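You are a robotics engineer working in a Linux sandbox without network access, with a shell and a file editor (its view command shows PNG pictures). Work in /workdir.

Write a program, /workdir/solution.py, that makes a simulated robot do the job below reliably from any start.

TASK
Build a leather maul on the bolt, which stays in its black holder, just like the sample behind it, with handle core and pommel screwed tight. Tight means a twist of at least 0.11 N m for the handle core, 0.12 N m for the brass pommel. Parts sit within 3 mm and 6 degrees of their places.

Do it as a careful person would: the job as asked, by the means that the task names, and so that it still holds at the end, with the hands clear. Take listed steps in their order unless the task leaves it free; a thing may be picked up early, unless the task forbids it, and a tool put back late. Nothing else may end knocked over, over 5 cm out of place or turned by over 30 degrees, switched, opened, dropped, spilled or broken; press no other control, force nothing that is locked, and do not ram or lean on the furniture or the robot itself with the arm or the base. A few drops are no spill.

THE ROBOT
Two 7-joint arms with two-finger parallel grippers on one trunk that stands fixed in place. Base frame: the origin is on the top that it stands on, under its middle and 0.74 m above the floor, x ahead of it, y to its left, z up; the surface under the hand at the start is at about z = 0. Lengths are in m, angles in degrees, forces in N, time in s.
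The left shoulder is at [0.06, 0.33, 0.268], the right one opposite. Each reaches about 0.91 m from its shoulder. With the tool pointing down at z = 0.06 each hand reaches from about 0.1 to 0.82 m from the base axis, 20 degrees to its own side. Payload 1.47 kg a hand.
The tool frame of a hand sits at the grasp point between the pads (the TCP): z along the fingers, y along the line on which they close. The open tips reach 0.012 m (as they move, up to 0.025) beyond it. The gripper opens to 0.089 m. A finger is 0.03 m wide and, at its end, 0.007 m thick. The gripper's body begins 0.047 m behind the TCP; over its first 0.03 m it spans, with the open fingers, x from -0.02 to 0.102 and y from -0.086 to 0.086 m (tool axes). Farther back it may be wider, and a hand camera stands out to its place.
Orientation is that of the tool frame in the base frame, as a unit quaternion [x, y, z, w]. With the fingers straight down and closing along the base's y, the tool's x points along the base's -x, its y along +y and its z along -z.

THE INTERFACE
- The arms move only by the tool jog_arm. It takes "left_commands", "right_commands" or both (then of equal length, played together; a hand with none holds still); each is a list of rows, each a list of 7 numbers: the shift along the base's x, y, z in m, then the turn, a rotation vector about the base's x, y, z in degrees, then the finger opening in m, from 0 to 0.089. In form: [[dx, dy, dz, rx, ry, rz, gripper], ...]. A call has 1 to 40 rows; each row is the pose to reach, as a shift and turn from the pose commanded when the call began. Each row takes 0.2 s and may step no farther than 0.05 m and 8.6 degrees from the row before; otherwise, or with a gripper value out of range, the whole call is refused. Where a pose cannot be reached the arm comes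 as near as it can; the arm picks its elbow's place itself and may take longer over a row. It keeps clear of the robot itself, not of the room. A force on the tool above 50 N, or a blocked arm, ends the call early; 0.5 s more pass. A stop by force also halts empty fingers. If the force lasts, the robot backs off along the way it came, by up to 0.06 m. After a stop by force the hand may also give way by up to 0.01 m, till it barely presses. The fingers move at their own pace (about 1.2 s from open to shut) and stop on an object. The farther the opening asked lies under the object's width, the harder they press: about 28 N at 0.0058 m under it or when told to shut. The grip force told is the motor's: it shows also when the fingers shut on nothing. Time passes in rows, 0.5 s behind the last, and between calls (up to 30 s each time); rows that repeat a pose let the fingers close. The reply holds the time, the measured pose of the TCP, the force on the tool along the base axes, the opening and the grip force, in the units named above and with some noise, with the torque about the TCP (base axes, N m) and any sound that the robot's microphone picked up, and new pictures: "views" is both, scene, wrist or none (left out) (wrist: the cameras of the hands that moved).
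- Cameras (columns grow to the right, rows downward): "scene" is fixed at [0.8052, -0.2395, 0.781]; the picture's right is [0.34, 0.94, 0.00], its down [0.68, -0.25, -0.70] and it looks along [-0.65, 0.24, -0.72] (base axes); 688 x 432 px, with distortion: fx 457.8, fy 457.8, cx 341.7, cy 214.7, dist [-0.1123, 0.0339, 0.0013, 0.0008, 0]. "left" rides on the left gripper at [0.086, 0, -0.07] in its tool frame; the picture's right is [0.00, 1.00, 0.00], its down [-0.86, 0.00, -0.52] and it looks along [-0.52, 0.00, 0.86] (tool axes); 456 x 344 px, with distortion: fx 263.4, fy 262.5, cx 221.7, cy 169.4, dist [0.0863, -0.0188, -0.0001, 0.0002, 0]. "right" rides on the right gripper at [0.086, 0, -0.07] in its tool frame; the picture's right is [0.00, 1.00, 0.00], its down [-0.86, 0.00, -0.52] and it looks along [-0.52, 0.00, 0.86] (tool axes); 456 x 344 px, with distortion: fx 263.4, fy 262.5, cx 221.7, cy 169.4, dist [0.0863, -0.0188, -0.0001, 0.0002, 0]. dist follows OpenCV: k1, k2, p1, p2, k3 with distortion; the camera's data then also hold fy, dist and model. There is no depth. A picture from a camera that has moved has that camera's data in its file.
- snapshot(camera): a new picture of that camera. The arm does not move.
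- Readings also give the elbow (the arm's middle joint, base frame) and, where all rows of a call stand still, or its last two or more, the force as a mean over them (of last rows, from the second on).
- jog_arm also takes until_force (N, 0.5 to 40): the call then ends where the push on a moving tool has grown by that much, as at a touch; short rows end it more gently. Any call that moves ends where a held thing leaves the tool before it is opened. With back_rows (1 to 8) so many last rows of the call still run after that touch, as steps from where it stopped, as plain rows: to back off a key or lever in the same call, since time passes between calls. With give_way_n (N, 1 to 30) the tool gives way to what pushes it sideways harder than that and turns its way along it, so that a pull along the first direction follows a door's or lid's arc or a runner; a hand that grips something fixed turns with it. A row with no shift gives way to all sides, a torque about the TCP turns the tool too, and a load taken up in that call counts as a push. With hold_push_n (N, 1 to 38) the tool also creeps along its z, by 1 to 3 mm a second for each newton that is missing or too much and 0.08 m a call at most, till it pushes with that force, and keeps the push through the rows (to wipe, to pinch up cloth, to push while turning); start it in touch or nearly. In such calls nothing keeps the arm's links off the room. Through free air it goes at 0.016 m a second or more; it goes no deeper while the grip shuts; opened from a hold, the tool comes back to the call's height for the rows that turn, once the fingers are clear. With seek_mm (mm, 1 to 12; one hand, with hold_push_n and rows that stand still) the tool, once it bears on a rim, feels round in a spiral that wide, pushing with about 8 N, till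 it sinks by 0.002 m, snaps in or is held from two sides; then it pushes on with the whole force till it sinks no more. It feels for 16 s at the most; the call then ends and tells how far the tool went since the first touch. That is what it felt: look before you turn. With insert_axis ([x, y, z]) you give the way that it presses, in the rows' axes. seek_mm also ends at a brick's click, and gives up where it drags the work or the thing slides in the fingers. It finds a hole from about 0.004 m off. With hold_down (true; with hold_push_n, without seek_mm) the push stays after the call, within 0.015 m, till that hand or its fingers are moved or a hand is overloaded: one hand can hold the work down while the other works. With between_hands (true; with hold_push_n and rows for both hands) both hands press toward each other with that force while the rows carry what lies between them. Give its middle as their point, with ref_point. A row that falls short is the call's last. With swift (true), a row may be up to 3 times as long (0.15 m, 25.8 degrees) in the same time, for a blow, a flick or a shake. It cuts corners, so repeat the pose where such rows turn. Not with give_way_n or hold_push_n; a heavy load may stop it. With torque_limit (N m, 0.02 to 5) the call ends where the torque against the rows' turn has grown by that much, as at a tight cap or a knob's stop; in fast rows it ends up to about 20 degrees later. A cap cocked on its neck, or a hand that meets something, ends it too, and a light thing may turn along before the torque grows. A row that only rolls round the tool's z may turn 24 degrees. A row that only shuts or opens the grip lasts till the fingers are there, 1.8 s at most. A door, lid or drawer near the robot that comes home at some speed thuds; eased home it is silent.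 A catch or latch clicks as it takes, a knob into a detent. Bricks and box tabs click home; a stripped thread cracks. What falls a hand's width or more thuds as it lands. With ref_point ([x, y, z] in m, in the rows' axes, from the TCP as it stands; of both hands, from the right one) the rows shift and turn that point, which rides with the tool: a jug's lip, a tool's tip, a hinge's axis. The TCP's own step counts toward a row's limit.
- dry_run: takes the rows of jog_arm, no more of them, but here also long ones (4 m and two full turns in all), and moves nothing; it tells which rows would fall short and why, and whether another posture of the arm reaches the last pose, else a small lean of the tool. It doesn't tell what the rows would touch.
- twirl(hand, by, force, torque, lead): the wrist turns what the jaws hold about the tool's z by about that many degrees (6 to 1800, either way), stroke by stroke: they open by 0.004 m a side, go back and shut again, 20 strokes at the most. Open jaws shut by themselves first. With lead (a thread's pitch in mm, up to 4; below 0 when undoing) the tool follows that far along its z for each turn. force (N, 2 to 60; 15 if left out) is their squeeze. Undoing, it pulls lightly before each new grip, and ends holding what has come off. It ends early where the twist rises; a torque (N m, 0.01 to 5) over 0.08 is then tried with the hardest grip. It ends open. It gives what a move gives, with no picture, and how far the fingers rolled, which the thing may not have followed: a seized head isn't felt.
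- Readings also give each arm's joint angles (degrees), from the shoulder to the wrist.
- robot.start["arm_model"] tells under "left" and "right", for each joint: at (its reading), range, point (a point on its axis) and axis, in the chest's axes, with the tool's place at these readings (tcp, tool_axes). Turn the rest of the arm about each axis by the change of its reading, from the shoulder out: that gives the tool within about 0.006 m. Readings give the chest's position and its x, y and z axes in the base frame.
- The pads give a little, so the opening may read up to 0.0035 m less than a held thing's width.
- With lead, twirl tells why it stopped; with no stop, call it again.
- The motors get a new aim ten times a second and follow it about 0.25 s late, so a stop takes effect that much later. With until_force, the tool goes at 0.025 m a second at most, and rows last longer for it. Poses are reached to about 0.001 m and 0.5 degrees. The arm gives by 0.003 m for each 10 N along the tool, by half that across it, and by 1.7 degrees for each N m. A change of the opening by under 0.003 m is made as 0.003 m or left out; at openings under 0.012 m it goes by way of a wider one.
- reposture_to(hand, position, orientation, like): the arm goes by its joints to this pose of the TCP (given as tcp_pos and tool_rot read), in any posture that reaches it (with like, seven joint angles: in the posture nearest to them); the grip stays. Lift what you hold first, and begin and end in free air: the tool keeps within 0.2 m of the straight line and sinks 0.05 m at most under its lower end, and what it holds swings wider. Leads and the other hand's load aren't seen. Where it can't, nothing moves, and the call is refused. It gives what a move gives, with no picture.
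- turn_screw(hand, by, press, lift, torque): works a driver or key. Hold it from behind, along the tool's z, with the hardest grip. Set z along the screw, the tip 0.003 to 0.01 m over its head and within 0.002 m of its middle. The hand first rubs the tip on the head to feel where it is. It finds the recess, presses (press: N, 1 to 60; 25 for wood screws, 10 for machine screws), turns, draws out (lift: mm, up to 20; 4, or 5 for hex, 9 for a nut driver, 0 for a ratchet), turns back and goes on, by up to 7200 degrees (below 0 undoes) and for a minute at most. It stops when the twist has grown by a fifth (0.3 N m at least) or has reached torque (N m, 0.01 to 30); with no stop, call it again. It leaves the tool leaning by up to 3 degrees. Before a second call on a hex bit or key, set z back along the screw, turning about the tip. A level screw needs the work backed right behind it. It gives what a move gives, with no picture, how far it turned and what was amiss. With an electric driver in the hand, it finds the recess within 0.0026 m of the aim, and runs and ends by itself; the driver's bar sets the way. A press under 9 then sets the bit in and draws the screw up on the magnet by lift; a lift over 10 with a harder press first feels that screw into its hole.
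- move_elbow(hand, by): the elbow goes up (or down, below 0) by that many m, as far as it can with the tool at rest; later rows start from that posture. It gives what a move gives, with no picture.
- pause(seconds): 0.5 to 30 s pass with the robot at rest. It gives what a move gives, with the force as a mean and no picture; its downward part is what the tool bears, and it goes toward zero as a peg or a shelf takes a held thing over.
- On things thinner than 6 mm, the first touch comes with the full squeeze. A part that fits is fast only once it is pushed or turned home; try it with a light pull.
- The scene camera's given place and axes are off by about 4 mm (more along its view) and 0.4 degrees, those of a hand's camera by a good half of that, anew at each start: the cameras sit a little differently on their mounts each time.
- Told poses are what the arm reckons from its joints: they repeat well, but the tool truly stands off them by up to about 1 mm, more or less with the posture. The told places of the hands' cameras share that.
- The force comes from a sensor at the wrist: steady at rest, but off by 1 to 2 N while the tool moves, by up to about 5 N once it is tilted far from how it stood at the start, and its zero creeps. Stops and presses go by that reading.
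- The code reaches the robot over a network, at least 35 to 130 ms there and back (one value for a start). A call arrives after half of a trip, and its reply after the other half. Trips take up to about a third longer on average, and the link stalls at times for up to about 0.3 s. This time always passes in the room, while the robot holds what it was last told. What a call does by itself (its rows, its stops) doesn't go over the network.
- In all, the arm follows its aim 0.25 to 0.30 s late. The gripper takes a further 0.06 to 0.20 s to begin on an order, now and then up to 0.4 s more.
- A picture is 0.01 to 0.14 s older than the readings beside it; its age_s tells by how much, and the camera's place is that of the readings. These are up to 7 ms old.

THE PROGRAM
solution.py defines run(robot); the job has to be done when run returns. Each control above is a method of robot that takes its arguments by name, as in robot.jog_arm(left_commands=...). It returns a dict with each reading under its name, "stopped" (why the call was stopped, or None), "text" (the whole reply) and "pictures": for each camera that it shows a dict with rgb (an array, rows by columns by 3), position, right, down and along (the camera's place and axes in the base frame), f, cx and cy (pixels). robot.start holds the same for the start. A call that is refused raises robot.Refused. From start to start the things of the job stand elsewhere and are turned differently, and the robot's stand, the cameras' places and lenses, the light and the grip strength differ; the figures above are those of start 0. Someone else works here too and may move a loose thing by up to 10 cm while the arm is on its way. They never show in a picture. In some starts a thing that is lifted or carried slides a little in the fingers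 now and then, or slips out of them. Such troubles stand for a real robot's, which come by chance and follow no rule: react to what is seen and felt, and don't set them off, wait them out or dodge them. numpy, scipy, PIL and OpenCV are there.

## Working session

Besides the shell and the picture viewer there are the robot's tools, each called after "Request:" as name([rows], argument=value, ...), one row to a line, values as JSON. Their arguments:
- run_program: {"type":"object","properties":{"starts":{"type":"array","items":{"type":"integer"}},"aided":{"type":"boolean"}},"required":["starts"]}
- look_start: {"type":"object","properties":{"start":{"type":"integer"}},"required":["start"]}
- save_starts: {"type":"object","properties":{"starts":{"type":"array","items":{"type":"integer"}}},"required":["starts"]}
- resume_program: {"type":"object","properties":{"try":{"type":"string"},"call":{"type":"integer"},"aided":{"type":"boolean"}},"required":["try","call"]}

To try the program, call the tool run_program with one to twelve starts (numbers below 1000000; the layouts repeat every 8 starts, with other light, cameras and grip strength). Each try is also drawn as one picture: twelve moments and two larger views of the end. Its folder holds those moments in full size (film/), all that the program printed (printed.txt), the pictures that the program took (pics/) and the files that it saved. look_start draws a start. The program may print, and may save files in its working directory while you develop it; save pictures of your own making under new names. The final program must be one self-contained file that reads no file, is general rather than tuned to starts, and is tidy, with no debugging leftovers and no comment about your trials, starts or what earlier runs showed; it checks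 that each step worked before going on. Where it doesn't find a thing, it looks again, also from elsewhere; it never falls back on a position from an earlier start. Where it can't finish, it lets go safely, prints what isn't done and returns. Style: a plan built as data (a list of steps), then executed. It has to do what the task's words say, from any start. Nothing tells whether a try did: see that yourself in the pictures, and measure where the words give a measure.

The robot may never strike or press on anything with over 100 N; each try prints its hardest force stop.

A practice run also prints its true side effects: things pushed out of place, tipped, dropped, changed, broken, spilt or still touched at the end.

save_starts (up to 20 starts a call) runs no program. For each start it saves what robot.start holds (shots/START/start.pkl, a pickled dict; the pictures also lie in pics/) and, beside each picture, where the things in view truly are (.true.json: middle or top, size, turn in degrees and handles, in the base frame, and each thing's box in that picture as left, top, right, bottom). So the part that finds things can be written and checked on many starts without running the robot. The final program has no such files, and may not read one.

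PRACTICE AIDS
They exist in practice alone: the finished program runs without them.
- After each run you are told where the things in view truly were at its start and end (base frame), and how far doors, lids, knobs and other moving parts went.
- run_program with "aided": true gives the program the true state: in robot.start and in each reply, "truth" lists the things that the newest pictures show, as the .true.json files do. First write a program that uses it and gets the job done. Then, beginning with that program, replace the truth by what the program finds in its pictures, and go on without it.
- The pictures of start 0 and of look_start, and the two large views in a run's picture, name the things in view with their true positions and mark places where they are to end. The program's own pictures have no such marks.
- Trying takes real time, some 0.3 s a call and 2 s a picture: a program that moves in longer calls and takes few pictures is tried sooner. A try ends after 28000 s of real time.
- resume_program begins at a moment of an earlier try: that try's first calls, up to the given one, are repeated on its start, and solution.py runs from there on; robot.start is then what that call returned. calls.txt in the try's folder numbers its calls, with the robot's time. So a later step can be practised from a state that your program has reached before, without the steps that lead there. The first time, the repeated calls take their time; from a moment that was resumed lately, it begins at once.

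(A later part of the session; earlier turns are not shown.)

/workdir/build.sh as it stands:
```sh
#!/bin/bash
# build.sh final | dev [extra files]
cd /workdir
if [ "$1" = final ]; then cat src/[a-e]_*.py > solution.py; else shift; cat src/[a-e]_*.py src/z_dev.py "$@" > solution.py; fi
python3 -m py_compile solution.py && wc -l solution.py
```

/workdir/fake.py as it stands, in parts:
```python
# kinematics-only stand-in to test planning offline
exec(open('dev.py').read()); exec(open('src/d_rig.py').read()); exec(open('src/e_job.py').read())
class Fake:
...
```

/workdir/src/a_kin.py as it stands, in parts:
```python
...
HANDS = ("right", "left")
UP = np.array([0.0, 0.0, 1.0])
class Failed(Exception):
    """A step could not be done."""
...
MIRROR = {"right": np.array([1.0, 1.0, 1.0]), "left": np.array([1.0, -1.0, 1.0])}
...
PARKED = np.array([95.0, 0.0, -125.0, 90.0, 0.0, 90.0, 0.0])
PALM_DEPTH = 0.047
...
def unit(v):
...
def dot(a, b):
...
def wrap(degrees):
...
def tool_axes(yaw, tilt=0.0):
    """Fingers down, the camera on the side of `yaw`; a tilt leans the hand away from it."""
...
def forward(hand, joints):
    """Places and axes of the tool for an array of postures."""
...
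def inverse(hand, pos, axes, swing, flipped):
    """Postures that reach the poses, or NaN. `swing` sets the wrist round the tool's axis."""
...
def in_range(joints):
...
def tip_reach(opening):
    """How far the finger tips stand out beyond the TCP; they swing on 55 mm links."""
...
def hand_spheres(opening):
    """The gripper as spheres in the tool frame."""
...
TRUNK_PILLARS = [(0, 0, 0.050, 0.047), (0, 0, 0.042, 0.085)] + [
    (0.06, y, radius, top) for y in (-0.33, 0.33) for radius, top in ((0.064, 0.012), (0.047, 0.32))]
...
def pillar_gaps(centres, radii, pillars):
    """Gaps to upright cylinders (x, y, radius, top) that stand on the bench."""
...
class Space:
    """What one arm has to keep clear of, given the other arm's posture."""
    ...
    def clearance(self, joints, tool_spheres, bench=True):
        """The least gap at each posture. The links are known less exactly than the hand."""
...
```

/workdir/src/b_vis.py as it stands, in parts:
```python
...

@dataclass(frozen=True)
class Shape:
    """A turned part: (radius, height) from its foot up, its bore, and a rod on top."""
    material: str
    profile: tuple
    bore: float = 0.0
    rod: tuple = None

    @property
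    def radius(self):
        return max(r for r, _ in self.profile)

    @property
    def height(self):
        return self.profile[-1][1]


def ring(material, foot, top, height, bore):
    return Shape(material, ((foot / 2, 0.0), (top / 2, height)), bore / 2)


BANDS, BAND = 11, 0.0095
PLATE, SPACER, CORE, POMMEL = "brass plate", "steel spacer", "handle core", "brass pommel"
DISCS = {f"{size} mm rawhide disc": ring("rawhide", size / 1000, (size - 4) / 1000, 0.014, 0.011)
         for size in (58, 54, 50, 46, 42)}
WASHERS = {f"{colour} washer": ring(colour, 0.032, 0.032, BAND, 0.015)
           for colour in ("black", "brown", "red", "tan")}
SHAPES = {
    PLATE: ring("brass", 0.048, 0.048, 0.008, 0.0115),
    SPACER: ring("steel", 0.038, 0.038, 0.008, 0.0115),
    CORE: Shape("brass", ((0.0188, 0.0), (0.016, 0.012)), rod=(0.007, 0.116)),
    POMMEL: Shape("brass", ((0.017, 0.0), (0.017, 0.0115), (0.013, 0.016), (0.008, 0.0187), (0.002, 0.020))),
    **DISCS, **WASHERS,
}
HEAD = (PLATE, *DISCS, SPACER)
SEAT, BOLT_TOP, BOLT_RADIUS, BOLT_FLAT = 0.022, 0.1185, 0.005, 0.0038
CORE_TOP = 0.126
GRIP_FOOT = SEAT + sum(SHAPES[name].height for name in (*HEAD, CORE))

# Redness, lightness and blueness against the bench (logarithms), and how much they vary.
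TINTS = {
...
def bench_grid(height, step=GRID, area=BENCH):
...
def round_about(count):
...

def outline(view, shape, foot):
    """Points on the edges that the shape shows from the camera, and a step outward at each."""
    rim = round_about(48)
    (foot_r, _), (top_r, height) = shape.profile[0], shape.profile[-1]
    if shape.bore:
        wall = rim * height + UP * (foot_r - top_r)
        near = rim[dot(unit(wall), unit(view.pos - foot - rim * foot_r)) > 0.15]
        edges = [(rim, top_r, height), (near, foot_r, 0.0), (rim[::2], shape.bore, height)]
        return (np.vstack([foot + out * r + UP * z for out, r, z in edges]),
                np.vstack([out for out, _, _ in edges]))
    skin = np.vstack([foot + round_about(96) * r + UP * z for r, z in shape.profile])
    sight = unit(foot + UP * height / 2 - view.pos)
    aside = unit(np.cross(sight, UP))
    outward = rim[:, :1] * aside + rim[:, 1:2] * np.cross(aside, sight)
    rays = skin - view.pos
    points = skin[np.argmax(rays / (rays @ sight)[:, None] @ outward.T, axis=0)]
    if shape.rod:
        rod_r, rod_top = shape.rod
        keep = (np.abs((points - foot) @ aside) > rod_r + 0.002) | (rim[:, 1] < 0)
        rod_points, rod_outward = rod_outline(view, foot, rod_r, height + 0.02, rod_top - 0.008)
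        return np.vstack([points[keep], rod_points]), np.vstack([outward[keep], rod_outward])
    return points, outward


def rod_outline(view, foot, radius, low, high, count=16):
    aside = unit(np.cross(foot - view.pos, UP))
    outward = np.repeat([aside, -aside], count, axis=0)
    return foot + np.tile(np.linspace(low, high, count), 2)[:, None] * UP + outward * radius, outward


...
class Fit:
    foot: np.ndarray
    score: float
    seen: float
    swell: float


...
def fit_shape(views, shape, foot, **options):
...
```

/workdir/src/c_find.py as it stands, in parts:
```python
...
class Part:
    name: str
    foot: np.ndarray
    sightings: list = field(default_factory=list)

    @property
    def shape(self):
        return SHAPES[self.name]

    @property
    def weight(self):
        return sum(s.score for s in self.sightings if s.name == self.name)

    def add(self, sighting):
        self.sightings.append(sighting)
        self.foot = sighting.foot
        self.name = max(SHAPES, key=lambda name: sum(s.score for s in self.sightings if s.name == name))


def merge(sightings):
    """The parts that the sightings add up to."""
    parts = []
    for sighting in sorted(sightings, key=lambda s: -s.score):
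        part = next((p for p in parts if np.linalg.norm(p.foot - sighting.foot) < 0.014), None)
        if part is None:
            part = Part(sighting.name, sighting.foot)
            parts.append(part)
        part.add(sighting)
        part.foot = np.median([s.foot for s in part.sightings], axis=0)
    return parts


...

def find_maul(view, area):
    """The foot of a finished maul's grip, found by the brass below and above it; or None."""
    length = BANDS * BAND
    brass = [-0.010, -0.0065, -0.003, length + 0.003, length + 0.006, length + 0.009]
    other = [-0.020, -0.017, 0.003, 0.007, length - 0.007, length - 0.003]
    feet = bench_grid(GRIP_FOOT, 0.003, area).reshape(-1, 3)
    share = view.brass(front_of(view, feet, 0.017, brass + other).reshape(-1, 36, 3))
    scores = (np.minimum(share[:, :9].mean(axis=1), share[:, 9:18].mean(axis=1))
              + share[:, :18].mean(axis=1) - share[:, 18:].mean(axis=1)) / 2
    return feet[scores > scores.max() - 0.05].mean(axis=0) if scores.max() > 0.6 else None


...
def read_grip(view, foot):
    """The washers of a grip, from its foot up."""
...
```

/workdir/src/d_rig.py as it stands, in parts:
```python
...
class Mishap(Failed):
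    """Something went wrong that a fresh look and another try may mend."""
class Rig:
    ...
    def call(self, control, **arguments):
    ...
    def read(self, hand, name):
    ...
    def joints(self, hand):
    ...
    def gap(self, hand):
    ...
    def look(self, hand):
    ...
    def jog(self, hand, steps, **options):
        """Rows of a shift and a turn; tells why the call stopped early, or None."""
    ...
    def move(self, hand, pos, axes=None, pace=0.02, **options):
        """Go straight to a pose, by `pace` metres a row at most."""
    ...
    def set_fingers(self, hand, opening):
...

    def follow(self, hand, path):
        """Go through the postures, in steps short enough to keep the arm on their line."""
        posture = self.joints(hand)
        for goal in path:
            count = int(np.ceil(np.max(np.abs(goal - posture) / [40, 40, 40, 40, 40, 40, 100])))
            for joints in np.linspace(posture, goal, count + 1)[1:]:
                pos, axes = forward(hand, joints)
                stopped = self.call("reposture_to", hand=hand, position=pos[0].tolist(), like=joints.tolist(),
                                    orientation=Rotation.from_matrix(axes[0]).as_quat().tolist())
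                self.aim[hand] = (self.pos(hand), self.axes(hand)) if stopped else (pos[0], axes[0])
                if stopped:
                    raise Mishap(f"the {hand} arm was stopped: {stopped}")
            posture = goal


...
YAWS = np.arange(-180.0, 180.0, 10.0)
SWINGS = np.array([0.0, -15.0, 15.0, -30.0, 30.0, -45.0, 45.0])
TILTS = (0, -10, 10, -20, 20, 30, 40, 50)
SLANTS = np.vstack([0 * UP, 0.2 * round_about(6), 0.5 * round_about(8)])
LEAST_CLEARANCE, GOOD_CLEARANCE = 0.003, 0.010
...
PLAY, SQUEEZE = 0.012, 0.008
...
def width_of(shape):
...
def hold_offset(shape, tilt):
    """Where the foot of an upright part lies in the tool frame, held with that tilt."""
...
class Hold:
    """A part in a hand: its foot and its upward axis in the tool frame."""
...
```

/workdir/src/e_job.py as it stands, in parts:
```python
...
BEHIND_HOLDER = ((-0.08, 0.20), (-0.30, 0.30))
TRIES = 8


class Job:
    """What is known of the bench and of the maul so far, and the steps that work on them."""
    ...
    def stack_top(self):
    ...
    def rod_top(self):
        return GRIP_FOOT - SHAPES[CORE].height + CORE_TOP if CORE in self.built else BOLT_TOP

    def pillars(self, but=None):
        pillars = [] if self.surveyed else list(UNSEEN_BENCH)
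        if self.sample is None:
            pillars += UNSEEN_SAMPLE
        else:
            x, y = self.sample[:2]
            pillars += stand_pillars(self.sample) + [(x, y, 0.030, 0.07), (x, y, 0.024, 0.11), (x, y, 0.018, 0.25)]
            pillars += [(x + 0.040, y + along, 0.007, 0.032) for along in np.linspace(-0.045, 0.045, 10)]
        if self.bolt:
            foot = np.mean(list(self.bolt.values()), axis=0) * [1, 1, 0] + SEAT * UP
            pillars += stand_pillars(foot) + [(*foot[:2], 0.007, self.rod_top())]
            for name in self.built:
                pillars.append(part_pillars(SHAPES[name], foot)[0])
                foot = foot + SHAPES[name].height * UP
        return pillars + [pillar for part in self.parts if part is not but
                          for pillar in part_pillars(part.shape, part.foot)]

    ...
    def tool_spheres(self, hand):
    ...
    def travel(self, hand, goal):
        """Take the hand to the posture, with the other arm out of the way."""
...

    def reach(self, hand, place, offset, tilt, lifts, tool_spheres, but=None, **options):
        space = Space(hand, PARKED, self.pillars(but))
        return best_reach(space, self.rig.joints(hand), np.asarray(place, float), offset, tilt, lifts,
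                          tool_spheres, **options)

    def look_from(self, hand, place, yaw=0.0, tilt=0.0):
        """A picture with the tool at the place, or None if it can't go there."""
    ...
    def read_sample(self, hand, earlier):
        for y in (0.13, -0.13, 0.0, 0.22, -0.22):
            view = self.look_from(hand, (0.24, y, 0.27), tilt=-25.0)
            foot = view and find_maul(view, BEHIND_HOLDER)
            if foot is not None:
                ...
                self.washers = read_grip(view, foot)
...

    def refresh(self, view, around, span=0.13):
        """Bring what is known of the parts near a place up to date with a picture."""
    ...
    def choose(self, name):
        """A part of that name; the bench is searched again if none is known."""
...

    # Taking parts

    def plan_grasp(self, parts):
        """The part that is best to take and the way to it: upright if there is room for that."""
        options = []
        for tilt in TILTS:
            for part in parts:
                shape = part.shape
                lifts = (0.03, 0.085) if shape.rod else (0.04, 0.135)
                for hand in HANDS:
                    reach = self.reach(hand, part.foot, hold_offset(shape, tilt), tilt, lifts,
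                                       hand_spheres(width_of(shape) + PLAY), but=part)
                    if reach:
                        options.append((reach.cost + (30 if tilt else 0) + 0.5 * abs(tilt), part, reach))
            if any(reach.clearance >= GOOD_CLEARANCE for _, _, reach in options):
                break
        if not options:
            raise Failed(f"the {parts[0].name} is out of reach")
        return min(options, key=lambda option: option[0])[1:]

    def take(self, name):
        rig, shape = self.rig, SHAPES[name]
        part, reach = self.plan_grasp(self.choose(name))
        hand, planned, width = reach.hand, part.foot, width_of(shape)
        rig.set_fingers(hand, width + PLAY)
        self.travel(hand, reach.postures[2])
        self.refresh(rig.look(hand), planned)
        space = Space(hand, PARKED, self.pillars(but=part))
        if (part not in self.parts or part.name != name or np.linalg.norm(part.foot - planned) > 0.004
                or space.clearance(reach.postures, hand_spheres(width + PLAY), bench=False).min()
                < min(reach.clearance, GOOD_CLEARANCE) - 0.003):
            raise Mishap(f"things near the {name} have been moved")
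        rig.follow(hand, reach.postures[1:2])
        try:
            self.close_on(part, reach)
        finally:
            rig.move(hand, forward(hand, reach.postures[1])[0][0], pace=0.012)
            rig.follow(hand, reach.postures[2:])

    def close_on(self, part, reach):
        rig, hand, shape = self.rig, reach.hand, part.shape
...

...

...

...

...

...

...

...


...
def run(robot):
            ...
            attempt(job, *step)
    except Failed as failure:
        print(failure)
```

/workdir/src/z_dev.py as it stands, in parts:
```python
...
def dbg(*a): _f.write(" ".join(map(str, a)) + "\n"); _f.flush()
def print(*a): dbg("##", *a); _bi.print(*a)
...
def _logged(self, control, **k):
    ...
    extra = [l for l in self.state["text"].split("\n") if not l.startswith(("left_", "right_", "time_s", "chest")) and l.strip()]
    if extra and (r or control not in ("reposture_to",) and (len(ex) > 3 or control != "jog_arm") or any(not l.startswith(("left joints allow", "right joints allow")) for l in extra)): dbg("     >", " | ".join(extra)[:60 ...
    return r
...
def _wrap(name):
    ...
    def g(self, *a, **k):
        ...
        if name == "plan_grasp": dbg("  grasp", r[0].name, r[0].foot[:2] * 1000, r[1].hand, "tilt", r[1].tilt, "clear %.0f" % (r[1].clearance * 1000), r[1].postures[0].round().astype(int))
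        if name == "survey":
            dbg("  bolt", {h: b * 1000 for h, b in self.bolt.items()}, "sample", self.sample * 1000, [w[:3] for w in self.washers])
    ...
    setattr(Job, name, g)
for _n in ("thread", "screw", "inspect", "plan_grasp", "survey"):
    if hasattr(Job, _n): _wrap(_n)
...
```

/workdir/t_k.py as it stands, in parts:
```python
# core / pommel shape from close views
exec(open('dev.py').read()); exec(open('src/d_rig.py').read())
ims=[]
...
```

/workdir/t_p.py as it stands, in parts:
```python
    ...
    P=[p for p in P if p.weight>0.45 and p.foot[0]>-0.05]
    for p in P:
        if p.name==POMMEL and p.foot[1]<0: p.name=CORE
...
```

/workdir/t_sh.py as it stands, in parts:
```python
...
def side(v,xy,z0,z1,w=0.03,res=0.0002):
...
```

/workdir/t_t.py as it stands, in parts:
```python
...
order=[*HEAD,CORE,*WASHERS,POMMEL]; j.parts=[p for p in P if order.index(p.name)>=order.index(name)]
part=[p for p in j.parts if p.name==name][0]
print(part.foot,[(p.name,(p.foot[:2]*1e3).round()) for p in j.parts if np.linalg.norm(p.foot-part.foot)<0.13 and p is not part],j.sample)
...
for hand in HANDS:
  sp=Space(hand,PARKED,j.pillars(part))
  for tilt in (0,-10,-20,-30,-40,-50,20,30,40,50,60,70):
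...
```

View /workdir/tmp/a.png

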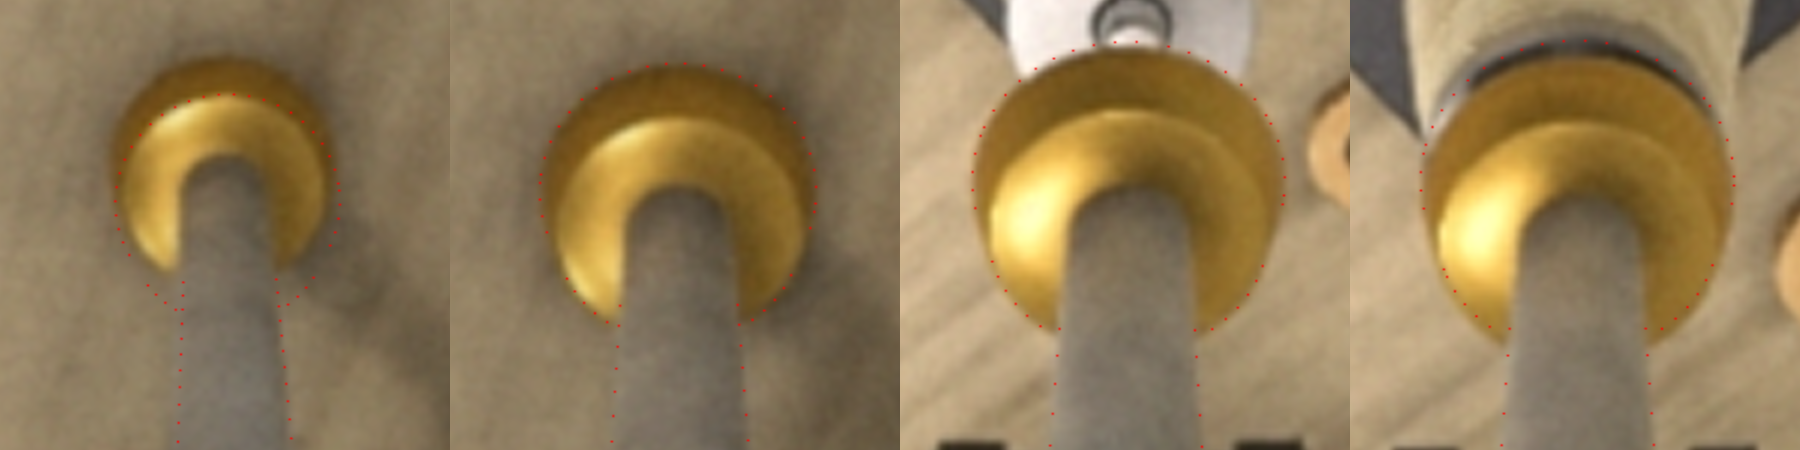

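```bash
cd /workdir && python3 - <<'E'
p='src/b_vis.py'; s=open(p).read()
a=s.index('def outline(view'); b=s.index('def rod_outline')
s=s[:a]+'''def outline(view, shape, foot):
    """Points on the edges that the shape shows from the camera, and a step outward at each."""
    rim = round_about(48)
    (foot_r, _), (top_r, height) = shape.profile[0], shape.profile[-1]
    sight = unit(foot + UP * height / 2 - view.pos)
    aside = unit(np.cross(sight, UP))
    if len(shape.profile) > 2:
        skin = np.vstack([foot + round_about(96) * r + UP * z for r, z in shape.profile])
        outward = rim[:, :1] * aside + rim[:, 1:2] * np.cross(aside, sight)
        rays = skin - view.pos
        return skin[np.argmax(rays / (rays @ sight)[:, None] @ outward.T, axis=0)], outward
    wall = rim * height + UP * (foot_r - top_r)
    near = rim[dot(unit(wall), unit(view.pos - foot - rim * foot_r)) > 0.15]
    edges = [(foot + near * foot_r, near)]
    if shape.rod:
        rod_r, rod_top = shape.rod
        rim = rim[(np.abs(rim @ aside) * top_r > rod_r + 0.002) | (rim @ sight < 0)]
        edges.append(rod_outline(view, foot, rod_r, height + 0.02, rod_top - 0.008))
    else:
        edges.append((foot + rim[::2] * shape.bore + UP * height, rim[::2]))
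    edges.append((foot + rim * top_r + UP * height, rim))
    return np.vstack([points for points, _ in edges]), np.vstack([outward for _, outward in edges])


'''+s[b:]
s=s.replace('''GRIP_FOOT = SEAT + sum(SHAPES[name].height for name in (*HEAD, CORE))
''','''CORE_FOOT = SEAT + sum(SHAPES[name].height for name in HEAD)
GRIP_FOOT = CORE_FOOT + SHAPES[CORE].height
SAMPLE_GRIP_FOOT = GRIP_FOOT + 0.0025
''')
open(p,'w').write(s)

p='src/c_find.py'; s=open(p).read()
s=s.replace('def find_maul(view, area):','def find_maul(view, area, height):').replace('bench_grid(GRIP_FOOT, 0.003, area)','bench_grid(height, 0.003, area)')
s=s.replace('''    sightings: list = field(default_factory=list)
''','''    sightings: list = field(default_factory=list)
    spurned: list = field(default_factory=list)   # tilt and yaw of the grasps that did not work
''')
open(p,'w').write(s)

p='src/d_rig.py'; s=open(p).read()
s=s.replace('TILTS = (0, -10, 10, -20, 20, 30, 40, 50)','TILTS = (0, -10, 10, -20, 20, -30, 30, -40, 40, 50, 60)')
a=s.index('@dataclass\nclass Reach')
s=s[:a]+'''@dataclass
class Reach:
    """A hand's way to a place: its pose there, and its postures there, just above and high up."""
    hand: str
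    tilt: float
    yaw: float
    pos: np.ndarray
    postures: np.ndarray
    clearance: float
    cost: float

    @property
    def axes(self):
        return tool_axes(self.yaw, float(self.tilt))

    def back(self, height):
        """The step back along the fingers that rises by that much."""
        return self.axes[:, 2] * height / self.axes[2, 2]


def best_reach(space, now, place, offset, tilt, lifts, tool_spheres, yaws=YAWS, enough=0.02):
    """The best way to bring the tool's point `offset` down to `place` from above, or None."""
    yaw, swing, flipped = (a.ravel() for a in np.meshgrid(yaws, SWINGS, [False, True]))
    axes = tool_axes(yaw, np.full(len(yaw), float(tilt)))
    pos = place - axes @ offset
    low = axes[:, None, :, 2] * lifts[0] / axes[:, None, 2:, 2]
    rise = (UP + SLANTS) * (lifts[1] - lifts[0])
    shifts = np.hstack([0 * low, low / 2, low, low + rise / 2, low + rise])
    postures = inverse(space.hand, pos[:, None] + shifts, axes[:, None], swing[:, None], flipped[:, None])
    usable = in_range(postures) & (np.abs(postures - postures[:, 2:3]).max(axis=2) < 35)
    effort = np.abs(postures[:, 2] - now) @ [0.2, 0.3, 0.2, 0.1, 0.1, 0.1, 0.08] + np.abs(swing)
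    choices = np.flatnonzero(usable[:, :3].all(axis=1))
    choices = choices[np.argsort(effort[choices])]

    def cost_of(i, clearance):
        return effort[i] + 300 * max(0.0, 1 - clearance / enough) ** 2

    best = None
    for i in choices:
        limit = np.inf if best is None else best.cost
        if effort[i] > limit:
            break
        below = space.clearance(postures[i, :3], tool_spheres, bench=False).min()
        if below < LEAST_CLEARANCE or cost_of(i, below) > limit:
            continue
        above = np.zeros(shifts.shape[1])
        above[usable[i]] = space.clearance(postures[i, usable[i]], tool_spheres, bench=False)
        above = np.minimum(above[3:].reshape(2, -1).min(axis=0), min(below, enough))
        way = np.argmax(above > above.max() - 0.0005)
        if above[way] >= LEAST_CLEARANCE and cost_of(i, above[way]) < limit:
            best = Reach(space.hand, tilt, yaw[i], pos[i], postures[i, [0, 2, 3 + len(SLANTS) + way]],
                         above[way], cost_of(i, above[way]))
    return best
'''
s=s.replace('''    foot: np.ndarray
    up: np.ndarray

''','''    foot: np.ndarray
    up: np.ndarray
    seen: np.ndarray = None   # where the hand's camera saw the foot as the fingers closed

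''')
s=s.replace('''    def follow(self, hand, path):''','''    def twirl(self, hand, degrees, torque):
        """Turn what the fingers hold clockwise along its thread; tells how far, and if it is tight."""
        stopped = self.call("twirl", hand=hand, by=degrees, torque=torque, lead=np.sign(degrees) * PITCH * 1000)
        self.opening[hand] = round(self.gap(hand), 4)
        self.aim[hand] = (self.pos(hand), self.axes(hand))
        return abs(float(self.state["fingers rolled"])), stopped

    def follow(self, hand, path):''')
open(p,'w').write(s)

p='src/b_vis.py'; s=open(p).read()
s=s.replace('CORE_TOP = 0.126\n','CORE_TOP, PITCH = 0.126, 0.0015\n')
open(p,'w').write(s)

p='src/e_job.py'; s=open(p).read()
s=s.replace('return GRIP_FOOT - SHAPES[CORE].height + CORE_TOP if CORE in self.built else BOLT_TOP','return CORE_FOOT + CORE_TOP if CORE in self.built else BOLT_TOP')
s=s.replace('find_maul(view, BEHIND_HOLDER)','find_maul(view, BEHIND_HOLDER, SAMPLE_GRIP_FOOT)')
s=s.replace('''    def pillars(self, but=None):''','''    def pillars(self, but=()):''').replace('if part is not but','if part not in but')
s=s.replace('''    def reach(self, hand, place, offset, tilt, lifts, tool_spheres, but=None, **options):
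        space = Space(hand, PARKED, self.pillars(but))
        return best_reach(space, self.rig.joints(hand), np.asarray(place, float), offset, tilt, lifts,
                          tool_spheres, **options)
''','''    def reach(self, hand, place, offset, tilt, lifts, tool_spheres, but=(), roll=None, **options):
        space, now = Space(hand, PARKED, self.pillars(but)), self.rig.joints(hand)
        now[6] = now[6] if roll is None else roll
        return best_reach(space, now, np.asarray(place, float), offset, tilt, lifts, tool_spheres, **options)
''')
a=s.index('    # Taking parts')
s=s[:a]+'''    # Taking parts

    def best_grasp(self, parts, without=()):
        """The cost of the best grasp, its part and the way to it: upright if there is room for that."""
        options = []
        for tilt in TILTS:
            for part in parts:
                shape = part.shape
                lifts = (0.03, 0.085) if shape.rod else (0.04, 0.135)
                yaws = [yaw for yaw in YAWS if all(t != tilt or abs(wrap(yaw - y)) > 15 for t, y in part.spurned)]
                for hand in HANDS:
                    reach = self.reach(hand, part.foot, hold_offset(shape, tilt), tilt, lifts,
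                                       hand_spheres(width_of(shape) + PLAY), but=(part, *without), yaws=yaws)
                    if reach:
                        options.append((reach.cost + (30 if tilt else 0) + 0.5 * abs(tilt), part, reach))
            if any(reach.clearance >= GOOD_CLEARANCE for _, _, reach in options):
                break
        return min(options, key=lambda option: option[0], default=(np.inf, None, None))

    def plan_grasp(self, parts):
        """One of the parts and the way to it, or a neighbour that is better put aside first."""
        cost, part, reach = self.best_grasp(parts)
        if reach is None or reach.clearance < GOOD_CLEARANCE:
            for neighbour in self.parts:
                near = [p for p in parts if np.linalg.norm(p.foot - neighbour.foot) < neighbour.shape.height + 0.06]
                if near and neighbour not in parts and self.best_grasp(near, [neighbour])[0] < cost - 50:
                    other = self.best_grasp([neighbour])
                    if other[0] < cost:
                        return other[1:]
        if reach is None:
            raise Failed(f"the {parts[0].name} is out of reach")
        return part, reach

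    def take(self, part, reach):
        rig, hand, name, planned = self.rig, reach.hand, part.name, part.foot
        opening = width_of(part.shape) + PLAY
        rig.set_fingers(hand, opening)
        self.travel(hand, reach.postures[2])
        self.refresh(rig.look(hand), planned)
        space = Space(hand, PARKED, self.pillars(but=[part]))
        if (part not in self.parts or part.name != name or np.linalg.norm(part.foot - planned) > 0.004
                or space.clearance(reach.postures, hand_spheres(opening), bench=False).min()
                < min(reach.clearance, GOOD_CLEARANCE) - 0.003):
            raise Mishap(f"the {name}, or something near it, is not where it was")
        part.spurned.append((reach.tilt, reach.yaw))
        rig.follow(hand, reach.postures[1:2])
        try:
            self.close_on(part, reach)
        finally:
            rig.move(hand, forward(hand, reach.postures[1])[0][0], pace=0.012)
            rig.follow(hand, reach.postures[2:])

    def close_on(self, part, reach):
        rig, hand, shape = self.rig, reach.hand, part.shape
        fit = fit_shape([rig.look(hand)], shape, part.foot, reaches=(6, 4, 2, 1.5))
        if fit.score < 0.35 or np.linalg.norm(fit.foot - part.foot) > 0.005:
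            self.parts.remove(part)
            raise Mishap(f"the {part.name} is no longer where it was")
        part.foot = fit.foot
        pos = fit.foot - reach.axes @ hold_offset(shape, reach.tilt)
        if rig.move(hand, pos + reach.back(0.024), reach.axes, until_force=6) or rig.move(
                hand, pos, reach.axes, pace=0.003, until_force=6):
            raise Mishap(f"the fingers met something beside the {part.name}")
        if np.linalg.norm(rig.pos(hand) - pos) > 0.002:
            raise Mishap(f"the hand fell short of the {part.name}")
        rig.set_fingers(hand, width_of(shape) - SQUEEZE)
        if not self.between_fingers(hand, shape):
            rig.set_fingers(hand, width_of(shape) + PLAY)
            raise Mishap(f"the fingers did not close on the {part.name}")
        self.parts.remove(part)
        axes = rig.axes(hand)
        foot = axes.T @ (fit.foot - rig.pos(hand)) * [1, 0, 1]
        self.hold = Hold(hand, part.name, reach.tilt, foot, unit(axes.T @ UP * [1, 0, 1]))
        self.hold.seen = self.see_held(rig.look(hand))

    def between_fingers(self, hand, shape):
        return -0.0055 < self.rig.gap(hand) - width_of(shape) < 0.0015

    def see_held(self, view):
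        """Where the picture shows the held part's foot, in the tool frame."""
        pos, axes = self.rig.pos(self.hold.hand), self.rig.axes(self.hold.hand)
        fit = fit_shape([view], self.hold.shape, pos + axes @ self.hold.foot, reaches=(12, 8, 5, 3, 2, 1.5))
        return axes.T @ (fit.foot - pos)

    def check_hold(self):
        """Notice a part that has slipped out of the fingers, and look for it below the hand."""
        hold = self.hold
        if hold and not self.between_fingers(hold.hand, hold.shape):
            self.let_go()
            self.refresh(self.rig.look(hold.hand), self.rig.pos(hold.hand), 0.2)
            raise Mishap(f"the {hold.name} has slipped out of the fingers")

    def let_go(self):
        hold, self.hold = self.hold, None
        self.rig.set_fingers(hold.hand, width_of(hold.shape) + PLAY)

    def set_down(self):
        """Put the held part on a free spot of the bench."""
        rig, hold = self.rig, self.hold
        spots = bench_grid(0.0, 0.01, FREE_BENCH).reshape(-1, 3)
        pillars = np.array(self.pillars() + TRUNK_PILLARS)
        room = pillar_gaps(spots, np.full(len(spots), hold.shape.radius), pillars)
        room = np.minimum((room - 0.05 * (pillars[:, 3] > 0.05)).min(axis=1), 0.06)
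        merit = room - 0.05 * np.linalg.norm(spots - rig.pos(hold.hand), axis=1)
        for spot in spots[np.argsort(-merit)[:200:10]]:
            reach = self.reach(hold.hand, spot, hold.foot, hold.tilt, (0.04, 0.135),
                               hand_spheres(width_of(hold.shape) + PLAY))
            if reach and reach.clearance >= GOOD_CLEARANCE:
                break
        else:
            raise Failed(f"there is no room to put the {hold.name} down")
        self.travel(hold.hand, reach.postures[2])
        rig.follow(hold.hand, reach.postures[1:2])
        if not rig.move(hold.hand, reach.pos + reach.back(0.015), reach.axes, until_force=5):
            rig.move(hold.hand, reach.pos - reach.back(0.001), pace=0.0015, until_force=3)
        self.let_go()
        self.parts.insert(0, Part(hold.name, spot))
        rig.move(hold.hand, reach.pos + reach.back(0.04))
        rig.follow(hold.hand, reach.postures[2:])

    def fetch(self, name):
        """End with the named part held upright, straight below the hand."""
        self.check_hold()
        for _ in range(TRIES):
            if self.hold and (self.hold.name != name or self.hold.tilt or self.hold.seen is None):
                self.set_down()
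            if self.hold:
                return
            self.take(*self.plan_grasp(self.choose(name)))
            self.check_hold()
        raise Failed(f"the {name} could not be taken upright")

    # Building

    def over_rod(self, name, roll=None):
        """Bring the named part above the rod; tells the tool's place for a foot at z = 0."""
        self.fetch(name)
        rig, hold = self.rig, self.hold
        place = self.bolt[hold.hand] * [1, 1, 0] + (self.rod_top() + HOVER) * UP
        reach = self.reach(hold.hand, place, hold.foot, 0, (0.0, 0.0), self.tool_spheres(hold.hand), roll=roll)
        if reach is None:
            raise Failed("the bolt is out of reach")
        self.travel(hold.hand, reach.postures[0])
        self.check_hold()
        if np.linalg.norm(self.see_held(rig.look(hold.hand)) - hold.seen) > 0.001:
            hold.seen = None
            raise Mishap(f"the {name} has slid in the fingers")
        base = reach.pos - place[2] * UP
        rig.move(hold.hand, base + (self.rod_top() + 0.012) * UP, reach.axes)
        return base[2]

    def lower(self, hand, height, pace, force):
        """Go straight down, to the height or to a touch; tells how far above the height that is."""
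        self.rig.move(hand, self.rig.aim[hand][0] * [1, 1, 0] + height * UP, pace=pace, until_force=force)
        self.check_hold()
        return self.rig.pos(hand)[2] - height

    def withdraw(self, hand):
        reach = self.hold.foot[2] if self.hold else tip_reach(self.rig.gap(hand))
        self.rig.move(hand, self.rig.aim[hand][0] * [1, 1, 0] + (self.rod_top() + reach + HOVER) * UP)

    def enter(self, hand, height):
        """Go down to the height, feeling for the hole if the held part meets the rod's end."""
        for _ in range(2):
            if self.lower(hand, height, 0.0015, 4) < 0.0015:
                return
            self.rig.jog(hand, np.zeros((3, 6)), hold_push_n=8, seek_mm=4)
            if self.rig.pos(hand)[2] < height + 0.0015:
                return
        self.hold.seen = None
        raise Mishap(f"the {self.hold.name} did not go over the rod")

    def thread(self, name):
        """Slide a part down the rod: onto the stack, or as far as the palm allows."""
        level = self.over_rod(name)
        hand, shape = self.hold.hand, self.hold.shape
        shoulder = CORE_FOOT + SHAPES[CORE].rod[1] if CORE in self.built else BOLT_TOP
        lowest = max(level + self.stack_top() - 0.001, self.rod_top() - PALM_DEPTH + 0.005)
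        try:
            self.enter(hand, max(level + shoulder - 0.006, lowest + 0.002))
            if self.lower(hand, lowest, 0.004, 8) > 0.004:
                self.rig.jog(hand, np.zeros((10, 6)), hold_push_n=15)
                if self.rig.pos(hand)[2] > lowest + 0.004:
                    self.hold.seen = None
                    raise Mishap(f"the {name} did not go down to its place")
            self.let_go()
            self.built.append(name)
        finally:
            self.withdraw(hand)

    def screw(self, name, entry, torques):
        """Set a part on the thread, `entry` deep, and turn it till it is tight."""
        rig = self.rig
        self.fetch(name)
        hand = self.hold.hand
        level = self.over_rod(name, roll=-110 * MIRROR[hand][1])
        try:
            self.lower(hand, level + self.rod_top() - 0.008, 0.001, 4)
            rig.look(hand)
            rig.jog(hand, np.outer(np.arange(1, 11), [0, 0, 0, 0, 0, -20]), hold_push_n=5, torque_limit=0.1)
            rig.look(hand)
            self.hold = None
            for _ in range(6):
                turned, stopped = rig.twirl(hand, 480, torques[0])
                if stopped:
                    break
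            rig.twirl(hand, 60, torques[1])
            rig.look(hand)
            self.built.append(name)
        finally:
            self.withdraw(hand)

    def inspect(self):
        """Look at the finished maul from the side."""
        for hand in sorted(HANDS, key=self.parked):
            x, y, _ = self.bolt[hand]
            view = self.look_from(hand, (x + 0.20, y, 0.27), tilt=-25.0)
            foot = view and find_maul(view, ((x - 0.01, x + 0.01), (y - 0.01, y + 0.01)), GRIP_FOOT)
            if foot is not None and read_grip(view, np.array([x, y, GRIP_FOOT])) == self.washers:
                return
        raise Failed("the maul does not look like the sample")


def attempt(job, action, *arguments):
    for remaining in reversed(range(TRIES)):
        try:
            return action(job, *arguments)
        except Mishap as mishap:
            print(f"{mishap}; trying again")
            if not remaining:
                raise


def run(robot):
    job = Job(robot)
    attempt(job, Job.survey)
    steps = ([(Job.thread, name) for name in HEAD] + [(Job.screw, CORE, 0.004, (0.13, 0.16))]
             + [(Job.thread, name) for name in job.washers] + [(Job.screw, POMMEL, 0.003, (0.18, 0.2)), (Job.inspect,)])
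    try:
        for step in steps:
            attempt(job, *step)
    except Failed as failure:
        print(failure)
'''
s=s.replace('TRIES = 8\n','FREE_BENCH = ((0.15, 0.405), (-0.22, 0.225))\nHOVER = 0.045\nTRIES = 8\n')
open(p,'w').write(s)

p='t_p.py'; s=open(p).read()
a=s.index('        try:'); b=s.index('        except Failed')
s=s[:a]+'''        try:
          for k in range(5):
            t0=time.time(); n0=F.n
            part,r=j.plan_grasp(j.choose(name)); t1=time.time()
            j.rig.set_fingers(r.hand,width_of(part.shape)+PLAY); j.travel(r.hand,r.postures[2])
            j.parts.remove(part); j.hold=Hold(r.hand,part.name,r.tilt,hold_offset(part.shape,r.tilt),tool_axes(0.,float(r.tilt)).T@UP); j.rig.set_fingers(r.hand,width_of(part.shape))
            out.append('%s(%d,%d):%s t%d c%d %.0fs;'%(part.name[:7],*part.foot[:2]*1000,r.hand[0],r.tilt,r.clearance*1000,t1-t0))
            if r.tilt or part.name!=name: j.set_down()
            else: break
          rr=j.reach(r.hand,j.bolt[r.hand]*[1,1,0]+(j.rod_top()+HOVER)*UP,j.hold.foot,0,(0.,0.),j.tool_spheres(r.hand)); j.travel(r.hand,rr.postures[0]); j.hold=None
'''+s[b:]
open(p,'w').write(s)
E
sed -i 's/j.pillars(part)/j.pillars([part])/' t_t.py
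(python3 t_p.py 0 1 2 3 > tmp/p1.txt 2>&1 &  python3 t_p.py 4 5 6 7 > tmp/p2.txt 2>&1; wait); cat tmp/p1.txt tmp/p2.txt | tr ';' '\n' | grep -v " t0 c20 [01]s\| t0 c1[0-9] [01]s" | tr '\n' ';'
```

```text
0 survey moves 33 1.7;Traceback (most recent call last):;  File "/workdir/t_p.py", line 22, in <module>;    part,r=j.plan_grasp(j.choose(name)); t1=time.time();           ~~~~~~~~~~~~^^^^^^^^^^^^^^^^;  File "<string>", line 188, in plan_grasp;  File "<string>", line 176, in best_grasp;AttributeError: 'Part' object has no attribute 'spurned';4 survey moves 31 1.6;Traceback (most recent call last):;  File "/workdir/t_p.py", line 22, in <module>;    part,r=j.plan_grasp(j.choose(name)); t1=time.time();           ~~~~~~~~~~~~^^^^^^^^^^^^^^^^;  File "<string>", line 188, in plan_grasp;  File "<string>", line 176, in best_grasp;AttributeError: 'Part' object has no attribute 'spurned';
```

```bash
cd /workdir && sed -i 's/^    for p in P:$/    for p in P:\n        p.spurned=[]/' t_p.py && (python3 t_p.py 0 1 2 3 > tmp/p1.txt 2>&1 &  python3 t_p.py 4 5 6 7 > tmp/p2.txt 2>&1; wait); cat tmp/p1.txt tmp/p2.txt | tr ';' '\n' | grep -v " t0 c20 [01]s\| t0 c1[0-9] [01]s" | tr '\n' ';'
```

```text
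0 survey moves 33 1.6; 50 mm r(111,-214):l t-10 c19 1s; brass p(45,220):r t-10 c6 10s;;1 survey moves 31 1.5; 50 mm r(15,-236):l t-20 c15 3s; tan was(172,196):r t0 c20 2s; tan was(300,53):l t0 c14 2s; tan was(108,-3):r t-10 c12 1s;;2 survey moves 31 1.5; 54 mm r(99,-5):l t-20 c14 3s; brown w(107,84):r t0 c19 4s; brown w(299,102):l t0 c20 4s; brown w(324,303):l t0 c4 41s; brass p(36,228):r t-10 c8 9s;;3 survey moves 32 1.5; 54 mm r(99,-6):l t-20 c18 3s; brown w(416,75):r t0 c20 2s; brown w(166,202):r t0 c20 2s; brown w(360,298):l t0 c20 2s; brown w(182,288):l t-40 c7 16s; FAIL brown washer there is no room to put the brown washer down; brass p(80,250):l t-40 c7 9s; FAIL brass pommel there is no room to put the brass pommel down;;4 survey moves 31 1.6;brass p(121,-225):l t-10 c19 1s; tan was(139,54):l t0 c19 2s; tan was(197,243):r t0 c20 2s; tan was(292,56):r t-10 c15 2s; brass p(154,322):r t-30 c11 3s;;5 survey moves 29 1.3; tan was(259,245):r t0 c19 2s; tan was(371,95):r t0 c15 2s; tan was(117,54):l t-10 c11 3s; brass p(168,338):r t-20 c13 2s;;6 survey moves 31 1.5; tan was(80,226):r t-20 c17 3s;;7 survey moves 29 1.4; handle (101,-183):l t0 c20 11s; 50 mm r(118,-253):l t-20 c10 3s; brass p(93,228):l t60 c7 19s;;
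```

```bash
cd /workdir && sed -i 's/^part=\[p for p in j.parts if p.name==name\]\[0\]/part=[p for p in j.parts if p.name==name and (len(sys.argv)<4 or abs(p.foot[0]*1e3-float(sys.argv[3]))<3)][0]/' t_t.py && python3 t_t.py 2 "brown washer" 324 | cut -c1-200 | head -8; python3 t_t.py 7 "brass pommel" | cut -c1-200
```

```text
[0.326 0.319 0.   ] [('brown washer', array([261., 375.])), ('brown washer', array([324., 304.])), ('brown washer', array([260., 361.]))] [0.006 0.13  0.123]
r 0 yaw 85.0 sw -15.0 c 6 sph 26 L2>[  68 -330  135   53] | own 320 L5>[ 146 -231  317] | pil 6 L7[-12  26  19]>[324 304  16  10]
r -10 yaw -95.0 sw 15.0 c 6 sph 29 L2>[  68 -330  135   53] | own 288 L5>[  75 -216  348] | pil 6 L7[ 12 -26  19]>[324 304  16  10]
r -20 yaw -95.0 sw 30.0 c 8 sph 26 L2>[  68 -330  135   53] | own 263 L5>[ 107 -231  338] | pil 8 L7[ 12 -26  19]>[324 304  16  10]
r -30 yaw -95.0 sw 15.0 c 9 sph 29 L2>[  68 -330  135   53] | own 258 L5>[ 110 -243  365] | pil 9 L7[ 12 -26  19]>[324 304  16  10]
r -40 yaw -95.0 sw -60.0 c 8 sph 28 L2>[  68 -330  135   53] | own 279 L5>[ 122 -236  333] | pil 8 L7[  9 -27   7]>[324 304  16  10]
r 20 yaw 85.0 sw 30.0 c 8 sph 26 L2>[  68 -330  135   53] | own 263 L5>[ 107 -231  338] | pil 8 L7[-12  26  19]>[324 304  16  10]
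r 30 yaw 85.0 sw -15.0 c 9 sph 26 L2>[  68 -330  135   53] | own 271 L5>[ 135 -255  360] | pil 9 L7[-12  26  19]>[324 304  16  10]
[0.094 0.228 0.   ] [] [0.056 0.13  0.123]
r 0 yaw -35.0 sw -30.0 c 1 sph 1 L7[ -41    0 -125]>[ 60 330 188  61] | own 248 L5>[  94 -233  347] | pil 6 L7[ -41    0 -100]>[ 60 330  47 320]
r -10 yaw -75.0 sw -45.0 c 8 sph 8 L7[ -41    0 -100]>[ 68 330 135  53] | own 217 L5>[ 111 -216  308] | pil 13 L6>[ 56 130  18 250]
r -20 yaw -55.0 sw -15.0 c 7 sph 22 L7[ -8 -30  -9]>[ 74 330  63  64] | own 207 L5>[  75 -246  366] | pil 7 L7[  0  61 -55]>[ 56 130  30  70]
r -30 yaw -30.0 sw -30.0 c 4 sph 13 L7[ -8 -30  -9]>[ 74 330  63  64] | own 244 L5>[ 177 -292  335] | pil 4 L7[  0  61 -55]>[ 56 130  30  70]
r -40 yaw -10.0 sw -15.0 c 4 sph 6 L7[  0 -36 -23]>[ 74 330  63  64] | own 258 L5>[ 180 -285  324] | pil 4 L7[  0  36 -23]>[ 96 175   7  32]
r 20 yaw 155.0 sw -30.0 c 6 sph 7 L7[  0  47 -37]>[ 74 330  63  64] | own 253 L5>[ 167 -281  344] | pil 6 L7[ -8 -30  -9]>[ 96 175   7  32]
r 30 yaw 150.0 sw 45.0 c 4 sph 9 L7[ 87   0 -72]>[ 68 330 135  53] | own 214 L5>[  16 -249  373] | pil 4 L7[  0 -61 -55]>[ 56 130  30  70]
r 40 yaw 170.0 sw 15.0 c 4 sph 6 L7[  0  36 -23]>[ 74 330  63  64] | own 234 L5>[  86 -236  354] | pil 4 L7[  0 -36 -23]>[ 96 175   7  32]
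r 50 yaw 175.0 sw -30.0 c 6 sph 7 L7[  0  36 -23]>[ 74 330  63  64] | own 257 L5>[ 136 -224  250] | pil 6 L7[  0 -36 -23]>[ 96 175   7  32]
r 60 yaw 175.0 sw 0.0 c 7 sph 11 L7[  0  36 -23]>[ 74 330  63  64] | own 254 L5>[ 146 -239  304] | pil 7 L7[  0 -36 -23]>[ 96 175   7  32]
r 70 yaw -175.0 sw 15.0 c -5 sph 6 L7[  0  36 -23]>[ 74 330  63  64] | own 291 L5>[ 154 -238  316] | pil 11 L7[  9 -28   7]>[ 96 175   7  32]
l -30 yaw -65.0 sw -15.0 c 1 sph 26 L2>[ 68 330 135  53] | own 12 L6>[141 306 268] | pil 1 L7[   0   44 -168]>[ 56 130  18 250]
l -40 yaw -10.0 sw 30.0 c 4 sph 6 L7[  0 -36 -23]>[ 74 330  63  64] | own 44 L5>[ 61 327 268] | pil 4 L7[  0  36 -23]>[ 96 175   7  32]
l 30 yaw 140.0 sw -30.0 c -1 sph 3 L7[ 87   0 -72]>[ 68 330 135  53] | own 11 L7[ 87   0 -72]>[ 60 330 188] | pil -1 L7[  0 -61 -55]>[ 56 130  30  70]
l 40 yaw 170.0 sw -30.0 c 4 sph 6 L7[  0  36 -23]>[ 74 330  63  64] | own 28 L7[ 87   0 -72]>[ 60 330 188] | pil 4 L7[  0 -36 -23]>[ 96 175   7  32]
l 50 yaw 175.0 sw 45.0 c 6 sph 7 L7[  0  36 -23]>[ 74 330  63  64] | own 37 L7[ 87   0 -72]>[ 60 330 188] | pil 6 L7[  0 -36 -23]>[ 96 175   7  32]
l 60 yaw 175.0 sw 45.0 c 7 sph 11 L7[  0  36 -23]>[ 74 330  63  64] | own 27 L5>[138 278 309] | pil 7 L7[  0 -36 -23]>[ 96 175   7  32]
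l 70 yaw 170.0 sw 0.0 c -5 sph 14 L7[ 9 28  7]>[ 74 330  63  64] | own 66 L7[ 87   0 -72]>[ 60 330 188] | pil 4 L7[  0 -36 -23]>[ 96 175   7  32]
```

```bash
cd /workdir && python3 - <<'E'
p='src/c_find.py'; s=open(p).read()
s=s.replace('np.linalg.norm(p.foot - sighting.foot) < 0.014','np.linalg.norm(p.foot - sighting.foot) < 0.025')
open(p,'w').write(s)
p='src/e_job.py'; s=open(p).read()
s=s.replace('''            if reach and reach.clearance >= GOOD_CLEARANCE:
                break
        else:''','''            if reach and reach.clearance >= 2 * LEAST_CLEARANCE:
                break
        else:''')
open(p,'w').write(s)
p='src/z_dev.py'; s=open(p).read()
s=s.replace('''        if name == "survey":''','''        if name == "see_held": dbg("  held", (r - self.hold.foot) * 1000)
        if name == "lower": dbg("  above %.1f" % (r * 1000))
        if name == "survey":''').replace('"plan_grasp", "survey"):','"plan_grasp", "survey", "see_held", "lower"):')
s=s.replace('''" | ".join(extra)[:600])''','''" | ".join(extra)[:500])''')
open(p,'w').write(s)
E
./build.sh dev
```

```text
1478 solution.py
```

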